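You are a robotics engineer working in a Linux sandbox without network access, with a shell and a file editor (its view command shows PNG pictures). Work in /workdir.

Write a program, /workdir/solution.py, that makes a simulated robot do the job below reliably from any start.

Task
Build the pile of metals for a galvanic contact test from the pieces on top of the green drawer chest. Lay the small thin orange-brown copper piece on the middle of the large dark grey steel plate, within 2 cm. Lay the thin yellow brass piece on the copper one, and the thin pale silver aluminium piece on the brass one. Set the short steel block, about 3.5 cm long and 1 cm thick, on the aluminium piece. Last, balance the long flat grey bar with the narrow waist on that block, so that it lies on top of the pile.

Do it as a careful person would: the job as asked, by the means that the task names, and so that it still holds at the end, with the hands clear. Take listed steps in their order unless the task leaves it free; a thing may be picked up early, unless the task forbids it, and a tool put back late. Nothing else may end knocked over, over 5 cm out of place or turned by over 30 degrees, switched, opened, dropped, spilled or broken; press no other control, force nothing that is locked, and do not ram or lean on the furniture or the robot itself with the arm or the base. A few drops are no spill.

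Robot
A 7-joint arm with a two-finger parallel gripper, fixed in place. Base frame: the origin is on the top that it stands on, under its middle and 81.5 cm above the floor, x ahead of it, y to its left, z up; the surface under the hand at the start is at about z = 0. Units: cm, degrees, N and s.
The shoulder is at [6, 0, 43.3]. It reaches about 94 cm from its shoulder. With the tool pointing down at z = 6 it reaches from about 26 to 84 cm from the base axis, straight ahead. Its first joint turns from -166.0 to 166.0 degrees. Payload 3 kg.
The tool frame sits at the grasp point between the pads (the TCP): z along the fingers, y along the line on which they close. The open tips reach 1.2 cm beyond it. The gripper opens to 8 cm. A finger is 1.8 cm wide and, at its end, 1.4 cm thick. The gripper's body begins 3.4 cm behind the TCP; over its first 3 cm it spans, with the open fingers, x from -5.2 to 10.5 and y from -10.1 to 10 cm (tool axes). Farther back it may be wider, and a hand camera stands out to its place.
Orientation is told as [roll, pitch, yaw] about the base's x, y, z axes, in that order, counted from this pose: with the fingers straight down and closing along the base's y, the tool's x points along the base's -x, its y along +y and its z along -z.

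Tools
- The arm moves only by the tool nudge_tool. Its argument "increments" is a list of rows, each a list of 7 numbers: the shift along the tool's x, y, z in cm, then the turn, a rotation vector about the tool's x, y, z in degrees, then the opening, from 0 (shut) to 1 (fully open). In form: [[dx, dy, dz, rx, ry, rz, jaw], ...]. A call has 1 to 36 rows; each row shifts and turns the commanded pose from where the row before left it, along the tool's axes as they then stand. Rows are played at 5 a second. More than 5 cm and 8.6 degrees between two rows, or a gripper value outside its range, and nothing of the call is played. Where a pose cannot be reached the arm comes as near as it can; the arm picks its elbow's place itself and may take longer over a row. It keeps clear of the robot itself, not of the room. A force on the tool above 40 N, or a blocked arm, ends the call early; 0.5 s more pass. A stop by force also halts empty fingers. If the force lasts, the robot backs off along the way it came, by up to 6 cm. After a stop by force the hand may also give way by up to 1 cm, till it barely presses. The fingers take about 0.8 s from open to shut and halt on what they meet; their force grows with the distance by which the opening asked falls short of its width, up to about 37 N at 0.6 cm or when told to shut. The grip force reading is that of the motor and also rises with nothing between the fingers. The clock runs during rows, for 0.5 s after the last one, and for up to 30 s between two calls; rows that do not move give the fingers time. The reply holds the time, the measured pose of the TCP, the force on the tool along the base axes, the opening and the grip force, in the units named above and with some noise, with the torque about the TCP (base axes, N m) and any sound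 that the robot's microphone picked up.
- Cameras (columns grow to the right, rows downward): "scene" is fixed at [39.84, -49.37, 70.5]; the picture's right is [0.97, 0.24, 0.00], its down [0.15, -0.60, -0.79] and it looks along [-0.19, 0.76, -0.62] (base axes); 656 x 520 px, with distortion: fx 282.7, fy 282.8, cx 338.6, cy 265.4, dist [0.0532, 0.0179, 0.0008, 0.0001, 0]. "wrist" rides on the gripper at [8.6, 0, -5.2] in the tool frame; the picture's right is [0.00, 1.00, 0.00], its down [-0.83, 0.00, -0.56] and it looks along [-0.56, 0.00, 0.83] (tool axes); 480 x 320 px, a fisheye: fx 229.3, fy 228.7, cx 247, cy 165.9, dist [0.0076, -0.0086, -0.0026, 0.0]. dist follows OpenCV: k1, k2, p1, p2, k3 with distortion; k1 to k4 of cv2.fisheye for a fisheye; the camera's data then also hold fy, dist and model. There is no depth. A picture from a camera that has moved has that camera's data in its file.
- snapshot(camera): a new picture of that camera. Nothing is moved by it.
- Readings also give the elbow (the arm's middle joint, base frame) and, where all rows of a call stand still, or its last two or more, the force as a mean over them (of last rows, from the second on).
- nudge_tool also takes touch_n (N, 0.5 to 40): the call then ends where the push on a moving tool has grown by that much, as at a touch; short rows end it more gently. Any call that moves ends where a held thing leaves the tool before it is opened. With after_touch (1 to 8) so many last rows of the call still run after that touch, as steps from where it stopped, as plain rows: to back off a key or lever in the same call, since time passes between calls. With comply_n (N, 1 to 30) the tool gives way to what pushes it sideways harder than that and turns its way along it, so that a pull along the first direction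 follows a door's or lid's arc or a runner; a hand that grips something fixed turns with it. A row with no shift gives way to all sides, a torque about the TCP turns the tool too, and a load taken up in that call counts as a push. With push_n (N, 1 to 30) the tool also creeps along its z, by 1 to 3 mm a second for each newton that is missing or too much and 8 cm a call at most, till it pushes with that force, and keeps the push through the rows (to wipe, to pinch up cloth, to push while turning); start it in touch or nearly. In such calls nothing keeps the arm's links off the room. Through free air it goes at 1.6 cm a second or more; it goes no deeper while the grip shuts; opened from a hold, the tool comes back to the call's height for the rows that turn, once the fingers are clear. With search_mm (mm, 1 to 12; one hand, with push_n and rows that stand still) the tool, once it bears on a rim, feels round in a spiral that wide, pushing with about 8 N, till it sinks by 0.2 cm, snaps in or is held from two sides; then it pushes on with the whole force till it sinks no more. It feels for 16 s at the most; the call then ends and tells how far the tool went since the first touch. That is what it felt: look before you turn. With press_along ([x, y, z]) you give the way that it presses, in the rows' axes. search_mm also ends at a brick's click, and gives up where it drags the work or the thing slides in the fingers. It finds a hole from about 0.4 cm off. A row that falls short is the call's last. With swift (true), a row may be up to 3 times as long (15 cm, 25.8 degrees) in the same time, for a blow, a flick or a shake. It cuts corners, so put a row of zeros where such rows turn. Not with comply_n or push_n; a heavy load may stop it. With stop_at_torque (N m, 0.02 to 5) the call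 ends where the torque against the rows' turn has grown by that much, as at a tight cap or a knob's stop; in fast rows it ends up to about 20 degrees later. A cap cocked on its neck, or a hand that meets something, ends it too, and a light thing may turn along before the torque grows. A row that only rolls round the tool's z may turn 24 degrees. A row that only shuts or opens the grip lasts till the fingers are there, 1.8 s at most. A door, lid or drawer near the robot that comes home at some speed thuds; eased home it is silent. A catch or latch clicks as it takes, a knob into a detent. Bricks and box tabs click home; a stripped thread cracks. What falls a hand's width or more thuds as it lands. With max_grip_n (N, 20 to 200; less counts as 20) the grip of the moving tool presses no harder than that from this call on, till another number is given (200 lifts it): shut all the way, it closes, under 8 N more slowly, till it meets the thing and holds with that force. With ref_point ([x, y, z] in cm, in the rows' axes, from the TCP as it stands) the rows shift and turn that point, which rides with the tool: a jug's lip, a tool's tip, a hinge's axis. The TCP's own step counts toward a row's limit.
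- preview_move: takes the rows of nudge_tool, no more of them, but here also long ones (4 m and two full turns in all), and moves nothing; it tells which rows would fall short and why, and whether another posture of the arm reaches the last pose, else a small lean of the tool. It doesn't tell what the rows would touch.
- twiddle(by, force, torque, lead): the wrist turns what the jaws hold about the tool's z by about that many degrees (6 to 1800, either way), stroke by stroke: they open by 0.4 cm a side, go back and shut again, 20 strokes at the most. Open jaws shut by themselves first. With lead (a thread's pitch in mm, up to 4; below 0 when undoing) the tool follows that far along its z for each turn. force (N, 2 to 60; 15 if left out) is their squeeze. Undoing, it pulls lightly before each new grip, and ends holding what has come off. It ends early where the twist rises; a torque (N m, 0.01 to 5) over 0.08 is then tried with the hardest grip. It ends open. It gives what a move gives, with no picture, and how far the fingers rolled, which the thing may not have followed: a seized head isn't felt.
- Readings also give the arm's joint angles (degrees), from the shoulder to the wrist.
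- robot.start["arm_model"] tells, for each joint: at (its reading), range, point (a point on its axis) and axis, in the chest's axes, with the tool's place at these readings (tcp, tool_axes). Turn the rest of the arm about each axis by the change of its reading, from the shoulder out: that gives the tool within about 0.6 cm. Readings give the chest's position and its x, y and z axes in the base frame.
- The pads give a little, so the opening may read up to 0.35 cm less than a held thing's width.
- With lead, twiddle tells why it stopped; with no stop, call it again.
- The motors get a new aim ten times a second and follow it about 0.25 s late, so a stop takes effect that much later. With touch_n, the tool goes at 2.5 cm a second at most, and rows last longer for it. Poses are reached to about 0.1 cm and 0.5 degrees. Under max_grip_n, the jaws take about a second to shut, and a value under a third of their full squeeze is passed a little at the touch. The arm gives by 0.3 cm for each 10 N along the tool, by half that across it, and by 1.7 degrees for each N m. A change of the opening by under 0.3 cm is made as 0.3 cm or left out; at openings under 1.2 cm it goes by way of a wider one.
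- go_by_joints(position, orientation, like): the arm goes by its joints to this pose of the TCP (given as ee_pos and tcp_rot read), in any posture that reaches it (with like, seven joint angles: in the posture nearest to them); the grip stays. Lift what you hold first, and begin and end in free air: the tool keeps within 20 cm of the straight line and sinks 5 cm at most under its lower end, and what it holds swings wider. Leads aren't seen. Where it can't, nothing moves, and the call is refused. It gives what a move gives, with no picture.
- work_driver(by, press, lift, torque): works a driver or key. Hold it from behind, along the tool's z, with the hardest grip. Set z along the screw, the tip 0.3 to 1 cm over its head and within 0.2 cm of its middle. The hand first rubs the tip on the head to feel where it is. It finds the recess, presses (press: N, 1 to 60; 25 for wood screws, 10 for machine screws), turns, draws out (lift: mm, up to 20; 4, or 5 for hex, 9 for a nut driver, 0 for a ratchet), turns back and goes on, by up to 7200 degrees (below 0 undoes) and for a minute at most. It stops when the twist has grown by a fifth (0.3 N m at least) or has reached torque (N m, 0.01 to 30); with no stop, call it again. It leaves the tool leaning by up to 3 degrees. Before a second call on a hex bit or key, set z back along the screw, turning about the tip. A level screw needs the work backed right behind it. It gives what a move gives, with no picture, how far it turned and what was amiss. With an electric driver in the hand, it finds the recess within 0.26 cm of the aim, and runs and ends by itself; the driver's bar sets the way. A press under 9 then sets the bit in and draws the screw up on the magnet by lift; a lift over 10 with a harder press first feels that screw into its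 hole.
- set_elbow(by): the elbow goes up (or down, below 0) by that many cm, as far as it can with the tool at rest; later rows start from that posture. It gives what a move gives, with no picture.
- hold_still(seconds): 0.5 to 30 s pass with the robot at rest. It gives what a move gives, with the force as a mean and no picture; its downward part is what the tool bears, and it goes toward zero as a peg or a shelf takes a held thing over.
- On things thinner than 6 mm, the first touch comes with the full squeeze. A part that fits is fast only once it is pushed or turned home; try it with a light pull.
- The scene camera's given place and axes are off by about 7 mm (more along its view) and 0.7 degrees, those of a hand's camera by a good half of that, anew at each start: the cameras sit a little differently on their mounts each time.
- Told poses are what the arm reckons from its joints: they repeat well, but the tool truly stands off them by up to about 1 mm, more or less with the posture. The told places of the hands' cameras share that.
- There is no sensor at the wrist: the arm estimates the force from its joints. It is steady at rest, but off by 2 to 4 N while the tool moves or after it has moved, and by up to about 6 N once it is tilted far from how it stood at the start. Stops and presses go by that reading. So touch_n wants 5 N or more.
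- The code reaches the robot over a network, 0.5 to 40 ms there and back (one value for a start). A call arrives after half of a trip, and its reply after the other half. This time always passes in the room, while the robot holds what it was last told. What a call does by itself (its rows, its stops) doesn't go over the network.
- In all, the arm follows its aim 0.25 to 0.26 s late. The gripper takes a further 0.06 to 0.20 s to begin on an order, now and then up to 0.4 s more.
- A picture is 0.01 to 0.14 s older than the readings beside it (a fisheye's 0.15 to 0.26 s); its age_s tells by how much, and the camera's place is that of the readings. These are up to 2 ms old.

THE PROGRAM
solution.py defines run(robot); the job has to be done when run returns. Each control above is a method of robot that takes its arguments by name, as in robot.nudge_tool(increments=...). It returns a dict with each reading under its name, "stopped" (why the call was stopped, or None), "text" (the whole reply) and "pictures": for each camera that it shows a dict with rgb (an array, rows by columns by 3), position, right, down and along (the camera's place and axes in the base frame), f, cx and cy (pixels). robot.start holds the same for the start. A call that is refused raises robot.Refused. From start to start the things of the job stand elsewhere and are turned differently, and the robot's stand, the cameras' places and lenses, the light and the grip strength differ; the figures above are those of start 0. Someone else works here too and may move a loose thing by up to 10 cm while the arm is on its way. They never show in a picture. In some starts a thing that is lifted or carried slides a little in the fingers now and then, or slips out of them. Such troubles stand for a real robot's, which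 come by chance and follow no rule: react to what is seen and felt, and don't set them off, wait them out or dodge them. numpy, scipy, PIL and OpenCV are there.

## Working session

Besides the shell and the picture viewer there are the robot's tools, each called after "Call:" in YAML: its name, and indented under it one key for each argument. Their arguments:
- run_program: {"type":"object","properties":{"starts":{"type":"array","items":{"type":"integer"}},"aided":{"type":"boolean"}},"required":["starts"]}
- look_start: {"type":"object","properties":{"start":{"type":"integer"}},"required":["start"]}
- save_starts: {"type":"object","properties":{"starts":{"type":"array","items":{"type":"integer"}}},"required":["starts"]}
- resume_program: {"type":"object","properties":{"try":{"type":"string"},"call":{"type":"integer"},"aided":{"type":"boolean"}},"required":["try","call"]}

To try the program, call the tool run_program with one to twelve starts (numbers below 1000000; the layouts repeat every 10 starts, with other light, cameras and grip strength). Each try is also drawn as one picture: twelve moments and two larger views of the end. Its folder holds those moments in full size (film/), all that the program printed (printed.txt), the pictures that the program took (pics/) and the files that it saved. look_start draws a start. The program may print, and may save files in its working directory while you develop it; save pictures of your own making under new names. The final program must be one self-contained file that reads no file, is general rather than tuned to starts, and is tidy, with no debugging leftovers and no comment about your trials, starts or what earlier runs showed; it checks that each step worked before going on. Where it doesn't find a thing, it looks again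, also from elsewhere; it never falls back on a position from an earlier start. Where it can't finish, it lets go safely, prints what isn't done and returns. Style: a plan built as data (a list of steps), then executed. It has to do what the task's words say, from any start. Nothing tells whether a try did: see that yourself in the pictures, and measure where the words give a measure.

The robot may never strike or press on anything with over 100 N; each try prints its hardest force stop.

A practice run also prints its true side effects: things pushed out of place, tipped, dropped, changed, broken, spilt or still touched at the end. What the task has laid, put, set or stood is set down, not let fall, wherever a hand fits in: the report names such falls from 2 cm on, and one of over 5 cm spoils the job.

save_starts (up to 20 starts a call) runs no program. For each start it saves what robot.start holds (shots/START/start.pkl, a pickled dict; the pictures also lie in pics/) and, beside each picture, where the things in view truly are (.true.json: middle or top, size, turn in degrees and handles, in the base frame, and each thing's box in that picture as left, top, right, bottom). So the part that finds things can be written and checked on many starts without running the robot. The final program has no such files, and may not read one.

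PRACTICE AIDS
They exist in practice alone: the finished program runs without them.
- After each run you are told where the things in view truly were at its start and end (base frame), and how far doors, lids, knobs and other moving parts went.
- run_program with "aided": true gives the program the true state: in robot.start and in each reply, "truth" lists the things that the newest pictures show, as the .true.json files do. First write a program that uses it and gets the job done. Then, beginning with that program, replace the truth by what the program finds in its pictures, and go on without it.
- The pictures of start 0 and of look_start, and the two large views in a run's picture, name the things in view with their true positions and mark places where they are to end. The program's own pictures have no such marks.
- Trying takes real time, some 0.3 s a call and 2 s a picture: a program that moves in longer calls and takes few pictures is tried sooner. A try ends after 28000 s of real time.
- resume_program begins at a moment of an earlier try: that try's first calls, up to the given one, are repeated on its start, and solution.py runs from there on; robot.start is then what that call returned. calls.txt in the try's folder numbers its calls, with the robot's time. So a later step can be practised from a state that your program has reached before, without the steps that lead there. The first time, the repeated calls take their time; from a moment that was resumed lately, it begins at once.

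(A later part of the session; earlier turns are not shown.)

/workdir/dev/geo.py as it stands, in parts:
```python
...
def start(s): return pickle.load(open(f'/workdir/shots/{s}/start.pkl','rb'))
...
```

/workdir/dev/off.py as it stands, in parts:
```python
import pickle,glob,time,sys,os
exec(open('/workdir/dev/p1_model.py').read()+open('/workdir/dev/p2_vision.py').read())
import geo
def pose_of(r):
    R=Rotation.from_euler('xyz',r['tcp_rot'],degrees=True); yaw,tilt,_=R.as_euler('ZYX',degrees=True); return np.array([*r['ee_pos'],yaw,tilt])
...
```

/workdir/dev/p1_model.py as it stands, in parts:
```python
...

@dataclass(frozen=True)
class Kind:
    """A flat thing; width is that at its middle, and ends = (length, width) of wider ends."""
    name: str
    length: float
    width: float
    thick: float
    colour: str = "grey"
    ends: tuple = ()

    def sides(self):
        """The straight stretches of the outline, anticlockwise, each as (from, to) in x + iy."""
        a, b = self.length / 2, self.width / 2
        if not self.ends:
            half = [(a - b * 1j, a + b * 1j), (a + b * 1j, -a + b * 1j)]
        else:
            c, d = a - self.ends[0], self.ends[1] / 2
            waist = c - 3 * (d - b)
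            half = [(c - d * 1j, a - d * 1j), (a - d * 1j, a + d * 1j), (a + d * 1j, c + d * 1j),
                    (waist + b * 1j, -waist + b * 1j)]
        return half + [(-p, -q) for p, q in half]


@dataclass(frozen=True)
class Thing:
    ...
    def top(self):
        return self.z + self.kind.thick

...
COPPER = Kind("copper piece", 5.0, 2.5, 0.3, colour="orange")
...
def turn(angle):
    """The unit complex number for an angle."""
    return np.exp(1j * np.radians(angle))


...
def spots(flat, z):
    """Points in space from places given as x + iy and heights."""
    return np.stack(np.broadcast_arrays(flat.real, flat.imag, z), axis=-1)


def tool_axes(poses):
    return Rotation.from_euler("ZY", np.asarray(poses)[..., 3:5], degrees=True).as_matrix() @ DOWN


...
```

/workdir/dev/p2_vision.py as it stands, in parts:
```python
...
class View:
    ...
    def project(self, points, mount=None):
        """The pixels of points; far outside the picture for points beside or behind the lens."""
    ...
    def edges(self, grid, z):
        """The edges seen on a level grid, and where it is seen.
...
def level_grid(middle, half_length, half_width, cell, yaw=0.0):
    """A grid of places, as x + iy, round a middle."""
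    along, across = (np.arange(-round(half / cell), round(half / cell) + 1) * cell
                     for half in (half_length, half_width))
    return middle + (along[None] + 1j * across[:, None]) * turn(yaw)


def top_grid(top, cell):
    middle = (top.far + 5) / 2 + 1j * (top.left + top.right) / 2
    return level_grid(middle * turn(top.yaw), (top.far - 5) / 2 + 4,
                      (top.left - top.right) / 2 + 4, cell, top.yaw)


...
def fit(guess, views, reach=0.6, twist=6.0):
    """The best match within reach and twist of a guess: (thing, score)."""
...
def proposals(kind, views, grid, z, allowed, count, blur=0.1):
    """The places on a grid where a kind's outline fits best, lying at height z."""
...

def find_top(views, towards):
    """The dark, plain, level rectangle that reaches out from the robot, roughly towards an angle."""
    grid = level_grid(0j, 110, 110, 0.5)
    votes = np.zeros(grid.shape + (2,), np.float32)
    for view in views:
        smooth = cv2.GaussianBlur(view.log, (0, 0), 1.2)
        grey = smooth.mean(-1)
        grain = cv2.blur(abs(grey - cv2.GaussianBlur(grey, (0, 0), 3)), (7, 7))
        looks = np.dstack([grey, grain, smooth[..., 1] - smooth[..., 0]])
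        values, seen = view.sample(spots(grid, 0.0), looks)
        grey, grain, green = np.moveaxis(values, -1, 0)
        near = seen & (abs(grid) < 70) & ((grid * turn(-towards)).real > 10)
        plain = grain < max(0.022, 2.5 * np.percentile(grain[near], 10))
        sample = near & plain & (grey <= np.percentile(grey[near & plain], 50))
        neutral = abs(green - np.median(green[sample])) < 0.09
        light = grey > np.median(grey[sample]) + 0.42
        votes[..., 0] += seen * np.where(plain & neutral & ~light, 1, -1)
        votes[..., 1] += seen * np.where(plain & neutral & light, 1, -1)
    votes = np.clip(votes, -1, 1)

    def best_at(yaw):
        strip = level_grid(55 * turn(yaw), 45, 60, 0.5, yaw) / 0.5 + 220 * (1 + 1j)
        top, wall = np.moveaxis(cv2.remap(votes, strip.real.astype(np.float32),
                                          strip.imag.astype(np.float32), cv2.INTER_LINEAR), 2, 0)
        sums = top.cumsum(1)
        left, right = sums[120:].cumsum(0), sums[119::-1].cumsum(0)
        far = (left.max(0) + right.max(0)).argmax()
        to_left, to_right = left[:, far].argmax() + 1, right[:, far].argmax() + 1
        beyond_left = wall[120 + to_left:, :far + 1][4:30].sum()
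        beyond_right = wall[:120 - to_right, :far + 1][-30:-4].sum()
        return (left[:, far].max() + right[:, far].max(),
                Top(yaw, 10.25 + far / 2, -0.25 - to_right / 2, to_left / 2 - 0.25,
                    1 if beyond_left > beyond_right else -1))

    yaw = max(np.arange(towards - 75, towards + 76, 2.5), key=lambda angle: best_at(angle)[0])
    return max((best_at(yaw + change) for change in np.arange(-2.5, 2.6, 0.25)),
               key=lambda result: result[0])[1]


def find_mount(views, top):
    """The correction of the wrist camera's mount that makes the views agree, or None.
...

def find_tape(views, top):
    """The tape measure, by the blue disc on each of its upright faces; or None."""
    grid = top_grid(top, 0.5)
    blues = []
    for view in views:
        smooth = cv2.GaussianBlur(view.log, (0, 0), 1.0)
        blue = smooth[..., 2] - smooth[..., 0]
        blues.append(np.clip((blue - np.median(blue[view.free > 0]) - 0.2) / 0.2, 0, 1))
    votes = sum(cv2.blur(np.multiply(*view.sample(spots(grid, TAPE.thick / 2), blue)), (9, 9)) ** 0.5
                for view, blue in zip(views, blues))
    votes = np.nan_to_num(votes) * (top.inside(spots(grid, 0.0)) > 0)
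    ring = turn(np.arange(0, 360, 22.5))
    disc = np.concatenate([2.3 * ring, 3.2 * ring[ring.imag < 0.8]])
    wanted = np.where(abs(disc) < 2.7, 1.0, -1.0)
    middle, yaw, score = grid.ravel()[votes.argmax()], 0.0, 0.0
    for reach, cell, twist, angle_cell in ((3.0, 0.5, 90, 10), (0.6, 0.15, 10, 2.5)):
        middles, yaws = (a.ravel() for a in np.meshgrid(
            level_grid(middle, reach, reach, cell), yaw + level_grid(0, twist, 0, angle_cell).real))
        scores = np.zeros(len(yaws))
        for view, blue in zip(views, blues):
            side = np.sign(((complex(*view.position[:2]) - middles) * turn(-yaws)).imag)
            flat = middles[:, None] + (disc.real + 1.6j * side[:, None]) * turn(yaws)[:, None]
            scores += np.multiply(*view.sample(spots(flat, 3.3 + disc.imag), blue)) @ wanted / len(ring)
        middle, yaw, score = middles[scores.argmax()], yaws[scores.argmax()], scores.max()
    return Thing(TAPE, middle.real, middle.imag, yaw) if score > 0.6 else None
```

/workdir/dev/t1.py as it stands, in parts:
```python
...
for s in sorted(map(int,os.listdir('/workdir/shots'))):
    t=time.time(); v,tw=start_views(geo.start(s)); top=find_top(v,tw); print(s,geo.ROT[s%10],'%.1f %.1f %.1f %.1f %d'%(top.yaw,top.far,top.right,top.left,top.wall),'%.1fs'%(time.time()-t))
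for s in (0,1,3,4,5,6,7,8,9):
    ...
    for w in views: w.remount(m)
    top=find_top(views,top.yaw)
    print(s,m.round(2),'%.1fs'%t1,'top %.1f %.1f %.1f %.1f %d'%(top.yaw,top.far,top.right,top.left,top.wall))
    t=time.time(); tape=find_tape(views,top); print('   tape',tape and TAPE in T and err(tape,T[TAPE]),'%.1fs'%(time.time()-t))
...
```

```bash
cd /workdir/dev; cat > m1.py <<'EOF'
from off import *
ims=[]
for s in (0,1,4,8,10,11,14,16,18):
    d=geo.start(s); ims.append(cv2.resize(d['pictures']['scene']['rgb'],(492,390)))
im=np.vstack([np.hstack(ims[i:i+3]) for i in (0,3,6)])
cv2.imwrite('/workdir/view/a.png',im[...,::-1])
EOF
python m1.py
```

```text
(no output)
```

View /workdir/view/a.png

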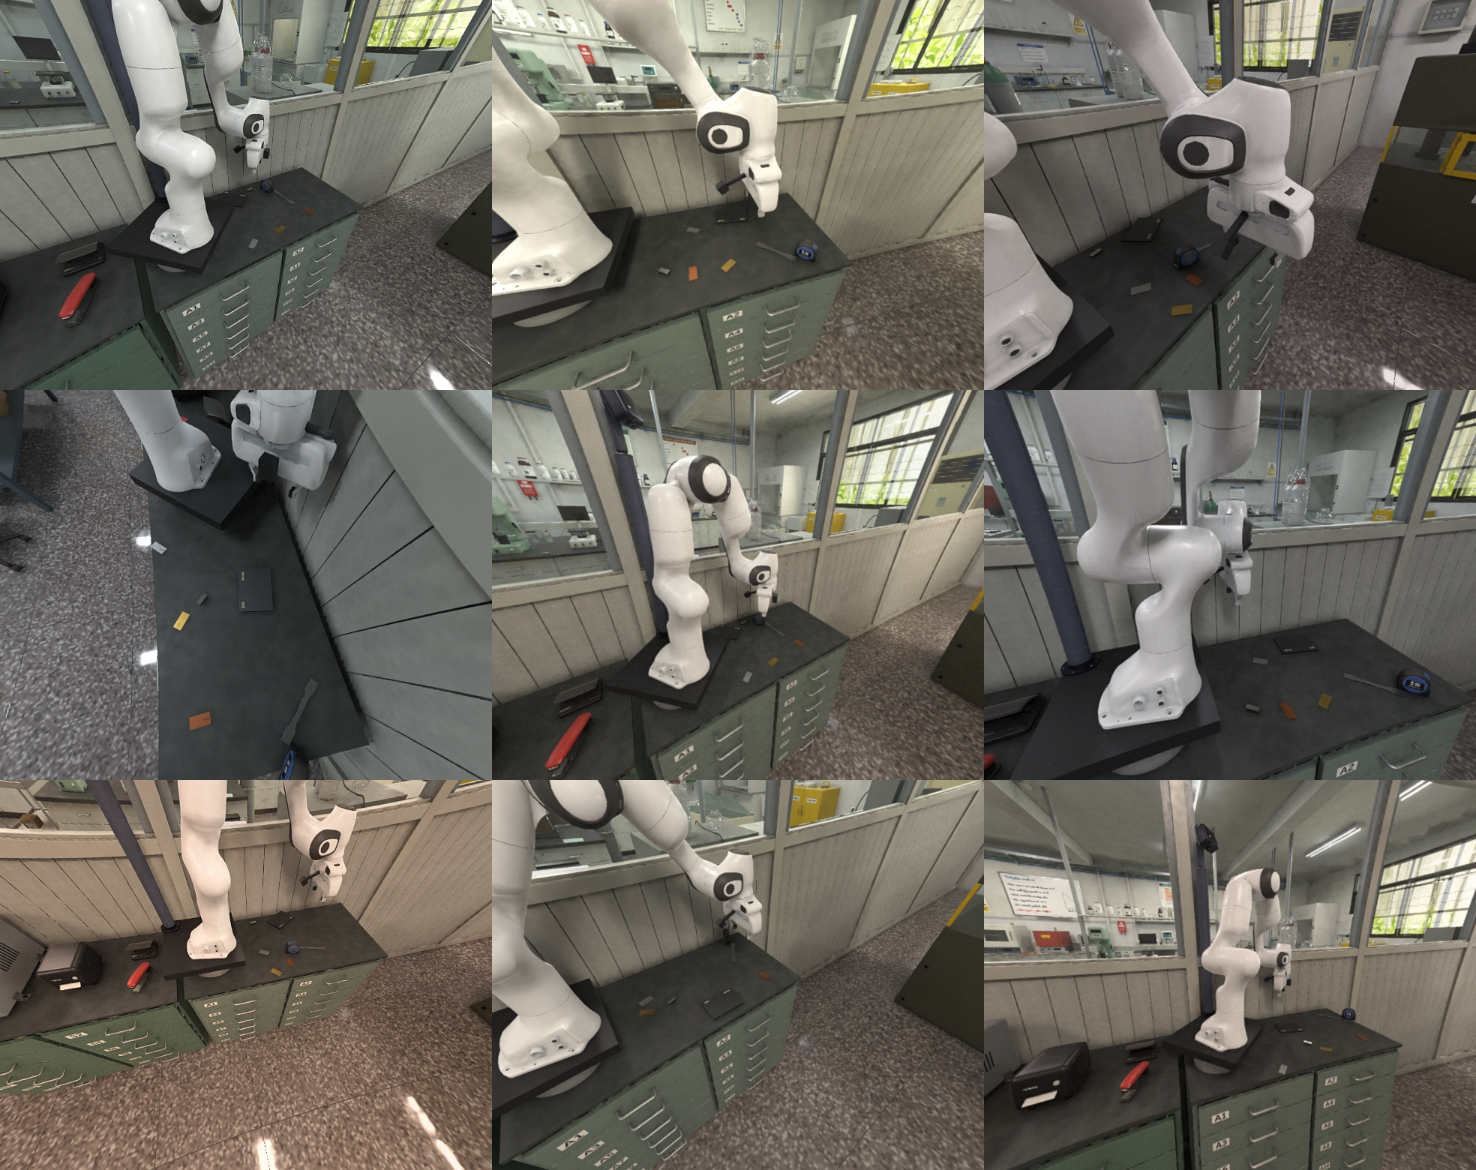

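```bash
cd /workdir/dev; python - <<'EOF'
import re
s=open('p2_vision.py').read()
a=s.index('def find_top'); b=s.index('def find_tape')
s=s[:a]+'''def find_top(views, towards):
    """The dark, plain, level rectangle that reaches out from the robot, roughly towards an angle."""
    grid = level_grid(0j, 110, 110, 0.5)
    votes = np.zeros(grid.shape, np.float32)
    for view in views:
        smooth = cv2.GaussianBlur(view.log, (0, 0), 1.2)
        grey = smooth.mean(-1)
        grain = cv2.blur(abs(grey - cv2.GaussianBlur(grey, (0, 0), 3)), (7, 7))
        looks = np.dstack([grey, grain, smooth[..., 1] - smooth[..., 0]])
        values, seen = view.sample(spots(grid, 0.0), looks)
        grey, grain, green = np.moveaxis(values, -1, 0)
        near = seen & (abs(grid) < 70) & ((grid * turn(-towards)).real > 10)
        if near.sum() < 100:
            continue
        plain = grain < max(0.022, 2.5 * np.percentile(grain[near], 10))
        sample = near & plain & (grey <= np.percentile(grey[near & plain], 50))
        neutral = abs(green - np.median(green[sample])) < 0.09
        dark = grey < np.median(grey[sample]) + 0.42
        votes += seen * np.where(plain & neutral & dark, 1, -1)
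    votes = np.clip(votes, -1, 1)

    def best_at(yaw):
        strip = level_grid(55 * turn(yaw), 45, 60, 0.5, yaw) / 0.5 + 220 * (1 + 1j)
        sums = cv2.remap(votes, strip.real.astype(np.float32), strip.imag.astype(np.float32),
                         cv2.INTER_LINEAR).cumsum(1)
        left, right = sums[120:].cumsum(0), sums[119::-1].cumsum(0)
        far = (left.max(0) + right.max(0)).argmax()
        return (left[:, far].max() + right[:, far].max(),
                Top(yaw, 10.25 + far / 2, -0.75 - right[:, far].argmax() / 2,
                    0.25 + left[:, far].argmax() / 2))

    yaw = max(np.arange(towards - 75, towards + 76, 2.5), key=lambda angle: best_at(angle)[0])
    return max((best_at(yaw + change) for change in np.arange(-2.5, 2.6, 0.25)),
               key=lambda result: result[0])[1]


def find_wall(views, top):
    """The top with its wall: the upright plane behind a long edge on which the views agree."""
    along, heights = np.arange(15, top.far, 0.2), np.arange(3.0, 20.0, 2.0)[:, None]

    def agreement(across, change):
        line = (along.mean() + 1j * across + (along - along.mean()) * turn(change)) * turn(top.yaw)
        joints = []
        for view in views:
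            values, seen = view.sample(spots(line, heights))
            grey = values.mean(-1)
            fine = cv2.blur(grey, (3, 1)) - cv2.blur(grey, (15, 1))
            joints.append(np.clip(fine, -0.15, 0.15) * seen)
        power = np.square(joints).sum()
        return (np.square(sum(joints)).sum() - power) / (power + 1)

    behind = np.arange(-1, 14, 0.3)
    across = max([*top.left + behind, *top.right - behind], key=lambda a: agreement(a, 0))
    across, change = max(itertools.product(across + np.arange(-0.9, 1, 0.15), np.arange(-3, 3.1, 0.5)),
                         key=lambda plane: agreement(*plane))
    print('agree', agreement(across, change), max(agreement(a, 0) for a in top.right - behind))
    if agreement(across, change) < 0.4:
        return None
    shift = along.mean() * np.radians(change)
    return Top(top.yaw + change, top.far, top.right - shift, top.left - shift, across - shift)


def find_mount(views, top):
    """The correction of the wrist camera's mount that makes the views agree, or None.

    The small bright pieces serve as landmarks.
    """
    grid = top_grid(top, 0.2)
    on_top = top.inside(spots(grid, 0.0)) > -3
    marks, sightings = [], []
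    for view in views:
        for guess in proposals(COPPER, [view], grid, 0.0, on_top, 4):
            thing, score = fit(guess, [view], reach=0.3, twist=5)
            if score > 0.55:
                marks += [thing] * all(np.linalg.norm(m.xy - thing.xy) > 3 for m in marks)
                number = np.argmin([np.linalg.norm(m.xy - thing.xy) for m in marks])
                sightings.append((number, view, view.project(np.array([[*thing.xy, thing.top]]))[0]))
    if len(sightings) < len(marks) + 5:
        return None

    def misses(unknowns):
        mount, shifts = unknowns[:6], unknowns[6:].reshape(-1, 2)
        pixels = [view.project(np.array([[*(marks[n].xy + shifts[n]), marks[n].top]]), mount)[0] - seen
                  for n, view, seen in sightings]
        return np.concatenate([*pixels, 0.6 * mount, 0.01 * shifts.ravel()])

    return least_squares(misses, np.zeros(6 + 2 * len(marks)), loss="soft_l1", f_scale=0.4).x[:6]


'''+s[b:]
open('p2_vision.py','w').write(s)
s=open('p1_model.py').read()
a=s.index('@dataclass(frozen=True)\nclass Top')
s=s[:a]+'''@dataclass(frozen=True)
class Top:
    """The top of the chest, in axes turned by yaw: it ends at far and spans right to left.

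    wall is the place, across the top, of the wall behind its left or its right edge.
    """
    yaw: float
    far: float
    right: float
    left: float
    wall: float = np.inf

    def local(self, points):
        return (points[..., 0] + 1j * points[..., 1]) * turn(-self.yaw)

    def inside(self, points):
        """How far points lie inside the top's edges."""
        flat = self.local(points)
        return np.min([self.far - flat.real, self.left - flat.imag, flat.imag - self.right], axis=0)

    def before_wall(self, points):
        """How far points lie before the wall."""
        return np.sign(self.wall) * (self.wall - self.local(points).imag)
'''
open('p1_model.py','w').write(s)
s=open('t1.py').read()
s=s.replace("%.1f %.1f %.1f %.1f %d'%(top.yaw,top.far,top.right,top.left,top.wall)","%.1f %.1f %.1f %.1f %.1f'%(top.yaw,top.far,top.right,top.left,top.wall)")
s=s.replace("    top=find_top(views,top.yaw)\n","    top=find_top(views,top.yaw); t=time.time(); top=find_wall(views,top); print('wall %.1fs'%(time.time()-t))\n")
open('t1.py','w').write(s)
EOF
python t1.py
```

```text
0 45 45.2 79.8 -17.8 22.8 inf 0.2s
1 0 1.6 82.8 -19.2 21.8 inf 0.1s
3 0 -0.8 84.8 -12.2 30.2 inf 0.1s
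4 0 -1.0 81.2 -17.8 23.8 inf 0.1s
5 45 45.0 84.8 -17.8 25.8 inf 0.1s
6 0 -1.4 84.2 -16.2 26.8 inf 0.1s
7 -45 -44.6 85.2 -19.2 23.8 inf 0.2s
8 45 44.4 85.8 -16.2 27.2 inf 0.1s
9 -45 -45.7 83.8 -16.8 26.2 inf 0.2s
10 45 46.5 78.8 -18.2 19.2 inf 0.1s
11 0 -1.3 81.2 -18.2 26.2 inf 0.1s
13 0 0.4 83.2 -10.8 30.8 inf 0.1s
14 0 -0.1 80.8 -18.8 18.8 inf 0.1s
15 45 44.2 85.2 -16.8 26.8 inf 0.1s
16 0 -0.1 84.8 -17.8 24.8 inf 0.1s
17 -45 -45.2 82.8 -18.8 23.8 inf 0.1s
18 45 46.0 78.8 -17.8 24.8 inf 0.1s
19 -45 -45.0 83.8 -17.8 26.2 inf 0.1s
agree 1.9733158 0.08119153
wall 0.7s
0 [ 0.01  0.1   0.45  0.03  0.06 -0.08] 0.8s top 45.2 84.8 -18.2 25.8 30.1
   tape (0.09 -0.08 1.0) 0.1s
   steel p 0.49 gr steel p(0.11 -0.00 0.4) | 0.26 gr steel p~2 1.0s
   flat ba 0.72 gr flat ba(0.03 -0.07 -0.2) | 0.20 gr alumini~16 0.9s
   copper  0.82 ye brass p(0.08 -0.04 0.1) | 0.82 or copper (0.03 -0.01 0.2) | 0.80 gr alumini(0.03 -0.07 0.4) | 0.26 gr flat ba~5 | 0.20 gr steel b(-0.60 -0.16 1.6) 0.5s
   steel b 0.64 gr steel b(0.04 -0.02 -0.3) | 0.28 gr steel b~6 | 0.24 gr steel p~6 | 0.19 gr steel p~26 | 0.20 gr flat ba~5 0.5s
agree 2.0667794 0.119216405
wall 0.7s
1 [ 0.49  0.57 -0.18 -0.16  0.19  0.23] 0.8s top 0.1 84.8 -18.2 26.2 30.4
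   tape (0.14 -0.08 0.5) 0.1s
   steel p 0.54 gr steel p(0.14 0.05 -0.4) | 0.25 gr steel p~1 0.9s
   flat ba 0.76 gr flat ba(0.13 -0.01 0.2) | 0.43 gr flat ba~1 0.9s
   copper  0.81 gr alumini(0.12 0.08 0.3) | 0.77 or copper (0.07 0.08 0.1) | 0.84 ye brass p(0.07 0.05 0.1) | 0.33 gr flat ba~4 | 0.27 gr flat ba~5 0.5s
   steel b 0.43 gr steel b(0.11 0.08 0.0) | 0.26 gr steel p~5 | 0.28 gr steel p~7 | 0.16 gr tape me~3 | 0.24 gr steel p~5 0.5s
agree 1.9792682 0.0996002
wall 0.8s
3 [ 0.02 -0.03 -1.11  0.02  0.13 -0.06] 0.8s top -0.0 85.2 -13.2 31.2 35.5
   tape (-0.17 -0.02 -1.5) 0.1s
   steel p 0.54 gr steel p(0.03 -0.05 0.1) | 0.28 gr steel p~2 1.0s
   flat ba 0.66 gr flat ba(-0.03 0.12 0.2) | 0.41 gr flat ba(-0.61 -0.33 0.0) 0.9s
   copper  0.79 or copper (0.10 -0.03 0.4) | 0.78 ye brass p(0.06 -0.07 0.4) | 0.76 gr alumini(0.05 -0.09 0.1) | 0.27 gr flat ba~4 | 0.27 gr tape me~17 0.5s
   steel b 0.70 gr steel b(-0.04 0.04 -0.0) | 0.27 gr steel p~6 | 0.21 or copper (0.38 0.67 0.9) | 0.21 ye brass p(0.90 -0.12 -0.0) | 0.19 gr alumini~1 0.5s
agree 1.9317249 0.08505737
wall 0.8s
4 [-0.23  0.32  0.03 -0.31 -0.06 -0.53] 0.7s top 0.0 84.8 -18.2 26.2 30.2
   tape (0.13 0.05 -1.5) 0.1s
   steel p 0.44 gr steel p(0.06 -0.13 0.3) | 0.18 gr alumini~18 0.9s
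   flat ba 0.78 gr flat ba(0.01 -0.14 0.5) | 0.50 gr flat ba(0.75 -0.38 0.5) 0.8s
   copper  0.79 gr alumini(0.04 -0.12 0.0) | 0.75 ye brass p(0.01 -0.13 0.1) | 0.60 or copper (0.01 -0.12 0.0) | 0.21 gr tape me~3 | 0.31 gr steel b(-0.47 -0.05 -2.5) 0.5s
   steel b 0.67 gr steel b(0.05 -0.13 -0.3) | 0.27 gr steel p~6 | 0.26 gr steel p~7 | 0.24 gr steel p~6 | 0.17 or copper (0.56 0.54 -1.8) 0.5s
agree 1.9544038 0.10014199
wall 0.7s
5 [ 0.22  0.29 -0.26 -0.01 -0.25  0.42] 0.8s top 45.2 84.8 -18.2 25.8 30.1
   tape (0.14 -0.10 1.5) 0.1s
   steel p 0.58 gr steel p(-0.01 -0.02 -0.5) | 0.31 gr steel p~1 0.8s
   flat ba 0.61 gr flat ba(0.00 0.02 0.3) | 0.35 gr flat ba(-0.77 0.26 0.3) 0.8s
   copper  0.83 gr alumini(-0.02 0.02 0.6) | 0.76 ye brass p(-0.01 -0.02 0.5) | 0.74 or copper (0.00 -0.04 -0.2) | 0.21 gr steel b(-0.57 -0.07 4.6) | 0.25 gr flat ba~5 0.5s
   steel b 0.30 gr steel b(-0.01 0.16 2.0) | 0.24 gr steel p~5 | 0.21 gr alumini~6 | 0.15 gr tape me~3 | 0.20 gr flat ba~5 0.5s
agree 1.8955631 0.12027345
wall 0.7s
6 [ 0.31 -0.12  0.68  0.08 -0.42  0.28] 0.8s top -0.4 84.8 -17.3 26.7 30.8
   tape (0.09 -0.28 1.0) 0.1s
   steel p 0.74 gr steel p(0.08 0.07 0.6) | 0.32 gr steel p~1 1.0s
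   flat ba 0.63 gr flat ba(0.08 -0.02 -0.3) | 0.39 gr flat ba(-0.41 -0.74 -0.3) 0.9s
   copper  0.75 or copper (0.06 0.01 -0.4) | 0.76 gr alumini(0.11 0.07 0.3) | 0.59 ye brass p(0.14 0.07 0.0) | 0.27 gr flat ba~4 | 0.23 gr steel b(-0.34 0.15 0.2) 0.5s
   steel b 0.64 gr steel b(0.13 0.08 -0.7) | 0.27 gr steel p~6 | 0.24 gr steel p~6 | 0.24 gr alumini(0.70 -0.11 0.3) | 0.19 gr flat ba~5 0.5s
agree 2.024531 0.12533371
wall 0.8s
7 [-0.37 -0.26  0.13 -0.42  0.18 -0.09] 0.8s top -44.6 84.8 -18.2 25.8 30.1
   tape (0.27 -0.14 0.0) 0.1s
   steel p 0.50 gr steel p(0.07 0.03 0.4) | 0.24 gr steel p~1 1.0s
   flat ba 0.63 gr flat ba(0.10 -0.02 0.2) | 0.39 gr flat ba(0.76 -0.43 0.2) 0.9s
   copper  0.80 gr alumini(0.13 -0.08 0.1) | 0.70 or copper (0.04 0.09 -0.1) | 0.67 ye brass p(0.03 -0.10 0.2) | 0.25 gr flat ba~5 | 0.27 gr flat ba~22 0.6s
   steel b 0.62 gr steel b(0.10 -0.01 -0.1) | 0.27 gr steel p~5 | 0.28 gr steel p~7 | 0.23 gr steel p~5 | 0.16 or copper (0.36 0.59 2.6) 0.5s
agree 2.00609 0.09322062
wall 0.7s
8 [ 0.24  0.4   0.42 -0.29 -0.06  0.07] 0.8s top 44.4 84.2 -17.2 26.8 31.0
   tape False 0.1s
   steel p 0.46 gr steel p(0.06 0.09 -0.3) | 0.25 gr steel p~1 0.9s
   flat ba 0.51 gr flat ba(0.11 0.13 -0.5) | 0.30 gr flat ba(0.96 0.10 -0.3) 0.9s
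   copper  0.85 ye brass p(-0.03 0.04 -0.1) | 0.76 or copper (0.02 0.06 -0.1) | 0.74 gr alumini(-0.03 0.12 -0.3) | 0.24 gr flat ba~4 | 0.19 gr steel b(-0.49 0.00 -6.7) 0.5s
   steel b 0.58 gr steel b(-0.01 0.07 -0.1) | 0.23 gr steel p~5 | 0.25 gr steel p~7 | 0.15 gr flat ba~7 | 0.19 gr alumini(0.51 0.69 -0.3) 0.5s
agree 2.0073543 0.07834518
wall 0.7s
9 [-0.01  0.23 -0.16 -0.41  0.24  0.3 ] 0.8s top -45.0 84.8 -17.8 26.2 30.4
   tape (0.11 0.06 1.0) 0.1s
   steel p 0.67 gr steel p(0.06 0.05 -0.1) | 0.36 gr steel p~1 0.9s
   flat ba 0.70 gr flat ba(0.05 0.03 -0.2) | 0.27 gr flat ba~1 0.9s
   copper  0.81 ye brass p(0.09 0.06 -0.4) | 0.74 or copper (-0.01 0.07 0.0) | 0.75 gr alumini(0.06 0.06 0.3) | 0.28 gr steel b(0.06 0.50 -0.4) | 0.30 gr flat ba~5 0.5s
   steel b 0.54 gr steel b(0.12 0.06 0.0) | 0.23 gr steel p~5 | 0.22 gr steel p~6 | 0.18 gr steel b~1 | 0.17 gr steel b~1 0.5s
```

```bash
cd /workdir/dev; cat > t3.py <<'EOF'
from off import *
for s in sorted(map(int,os.listdir('/workdir/shots'))):
    d=geo.start(s); c=d['pictures']['wrist']; R=tool_axes(pose_of(d))
    print(s,d['ee_pos'],d['tcp_rot'],d['joint angles'],(R.T@(c['position']-d['ee_pos'])).round(1),(R.T@c['along']).round(2),c['model'],c['rgb'].shape,round(c['f']),d['pictures']['scene']['model'])
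EOF
python t3.py; cat /workdir/runs/005_start1/printed.txt | cut -c1-260 | head -50; cat /workdir/runs/005_start1/calls.txt | head -30 | cut -c1-200
```

```text
0 [21.16, 36.62, 21.8] [0.0, 0.0, 0.0] [67.4, 0.5, 0.1, 157.0, 0.0, 22.4, 67.5] [ 8.6 -0.1 -5.2] [-0.56  0.    0.83] fisheye (320, 480, 3) 229 radial
1 [55.55, -7.01, 22.96] [0.0, 0.0, 0.0] [-6.8, 11.9, -1.2, 137.5, 0.5, 30.5, -8.4] [ 8.7  0.1 -5.1] [-0.56  0.    0.83] fisheye (320, 480, 3) 229 radial
3 [48.39, 3.58, 25.8] [0.0, -0.1, 0.0] [4.0, -2.4, 0.8, 151.6, 0.1, 30.7, 4.7] [ 8.7 -0.  -5.2] [-0.56 -0.    0.83] fisheye (320, 480, 3) 229 radial
4 [35.25, -32.3, 24.58] [0.0, 0.0, 0.0] [-47.1, 1.0, -0.7, 149.8, 0.0, 29.2, -47.8] [ 8.6 -0.1 -5.2] [-0.56 -0.    0.83] fisheye (320, 480, 3) 229 radial
5 [17.37, 43.49, 22.84] [0.1, -0.1, 0.1] [74.5, 5.5, 0.8, 147.4, -0.3, 26.9, 75.5] [ 8.7 -0.1 -5.2] [-0.56  0.    0.83] fisheye (320, 480, 3) 229 radial
6 [39.65, -24.71, 28.65] [0.0, 0.0, 0.0] [-36.0, -7.8, -0.3, 152.2, 0.0, 35.6, -36.2] [ 8.6  0.1 -5.2] [-0.56 -0.    0.83] fisheye (320, 480, 3) 229 radial
7 [31.02, -39.55, 22.23] [0.0, 0.0, 0.1] [-57.7, 8.9, 0.0, 143.8, 0.0, 27.3, -57.8] [ 8.7 -0.  -5.1] [-0.56  0.    0.83] fisheye (320, 480, 3) 229 radial
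8 [5.29, 33.19, 21.49] [0.0, 0.0, 0.0] [65.1, -8.6, 29.7, 168.2, 12.7, 19.7, 82.5] [ 8.6  0.1 -5.2] [-0.56  0.    0.83] fisheye (320, 480, 3) 229 radial
9 [41.63, -16.39, 22.95] [0.0, 0.0, 0.0] [-24.6, -2.2, -0.1, 157.8, 0.0, 24.4, -24.7] [ 8.6  0.  -5.2] [-0.56  0.    0.83] fisheye (320, 480, 3) 229 radial
10 [30.07, 32.57, 21.01] [0.1, -0.1, 0.2] [53.5, 3.1, 0.1, 155.5, -0.1, 21.3, 53.4] [ 8.7  0.  -5.2] [-0.56  0.    0.83] fisheye (320, 480, 3) 229 radial
11 [27.91, 18.58, 23.94] [0.0, 0.0, 0.1] [79.0, -29.5, -52.7, 173.5, -44.7, 33.8, 69.5] [ 8.7 -0.  -5.2] [-0.56  0.    0.83] fisheye (320, 480, 3) 229 radial
13 [44.03, 12.95, 29.39] [0.0, 0.0, -0.1] [16.5, -11.5, 2.4, 154.7, 0.8, 36.8, 18.3] [ 8.6  0.  -5.2] [-0.56 -0.    0.83] fisheye (320, 480, 3) 229 radial
14 [55.37, 8.42, 22.41] [-0.1, 0.0, 0.0] [9.4, 12.7, 0.3, 137.5, -0.3, 29.8, 9.9] [ 8.6  0.1 -5.1] [-0.56 -0.    0.83] fisheye (320, 480, 3) 229 radial
15 [21.39, 47.38, 25.91] [0.0, 0.0, 0.0] [72.5, 7.6, -0.5, 137.7, 0.2, 34.6, 71.9] [ 8.6 -0.1 -5.2] [-0.56 -0.    0.83] fisheye (320, 480, 3) 229 radial
16 [69.41, 1.44, 19.94] [0.0, 0.0, 0.0] [-4.8, 33.1, 6.4, 108.1, -5.6, 39.0, 4.9] [ 8.7 -0.  -5.1] [-0.56  0.    0.83] fisheye (320, 480, 3) 229 radial
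17 [45.17, -17.71, 26.75] [-0.1, 0.0, 0.1] [-23.4, -3.2, -0.9, 150.5, -0.2, 32.7, -24.3] [ 8.6 -0.1 -5.2] [-0.56  0.    0.83] fisheye (320, 480, 3) 229 radial
18 [16.76, 45.55, 19.15] [0.0, 0.0, 0.0] [76.8, 13.7, -0.1, 143.5, 0.1, 22.8, 76.6] [ 8.6  0.1 -5.2] [-0.56 -0.    0.83] fisheye (320, 480, 3) 229 radial
19 [40.74, -23.54, 19.28] [0.0, 0.0, 0.0] [-34.2, 8.1, 0.1, 152.5, 0.0, 19.4, -34.1] [ 8.7  0.  -5.1] [-0.56 -0.    0.83] fisheye (320, 480, 3) 229 radial
1 1.6 s go_by_joints
2 3.3 s nudge_tool
3 4.6 s nudge_tool
4 4.6 s snapshot
5 4.7 s snapshot
6 5.9 s nudge_tool
7 7.2 s nudge_tool
8 7.2 s snapshot
9 7.3 s snapshot
10 10.2 s nudge_tool
11 11.5 s nudge_tool
12 11.5 s snapshot
13 14.4 s nudge_tool
14 17.5 s nudge_tool
15 18.8 s nudge_tool
16 18.8 s snapshot
17 21.3 s go_by_joints
18 22.8 s go_by_joints
19 22.9 s preview_move
20 22.9 s preview_move
21 22.9 s preview_move
22 22.9 s preview_move
23 22.9 s preview_move
24 22.9 s preview_move
25 23.0 s preview_move
26 23.0 s preview_move
27 23.0 s preview_move
28 23.0 s preview_move
29 23.0 s preview_move
30 23.1 s preview_move
```

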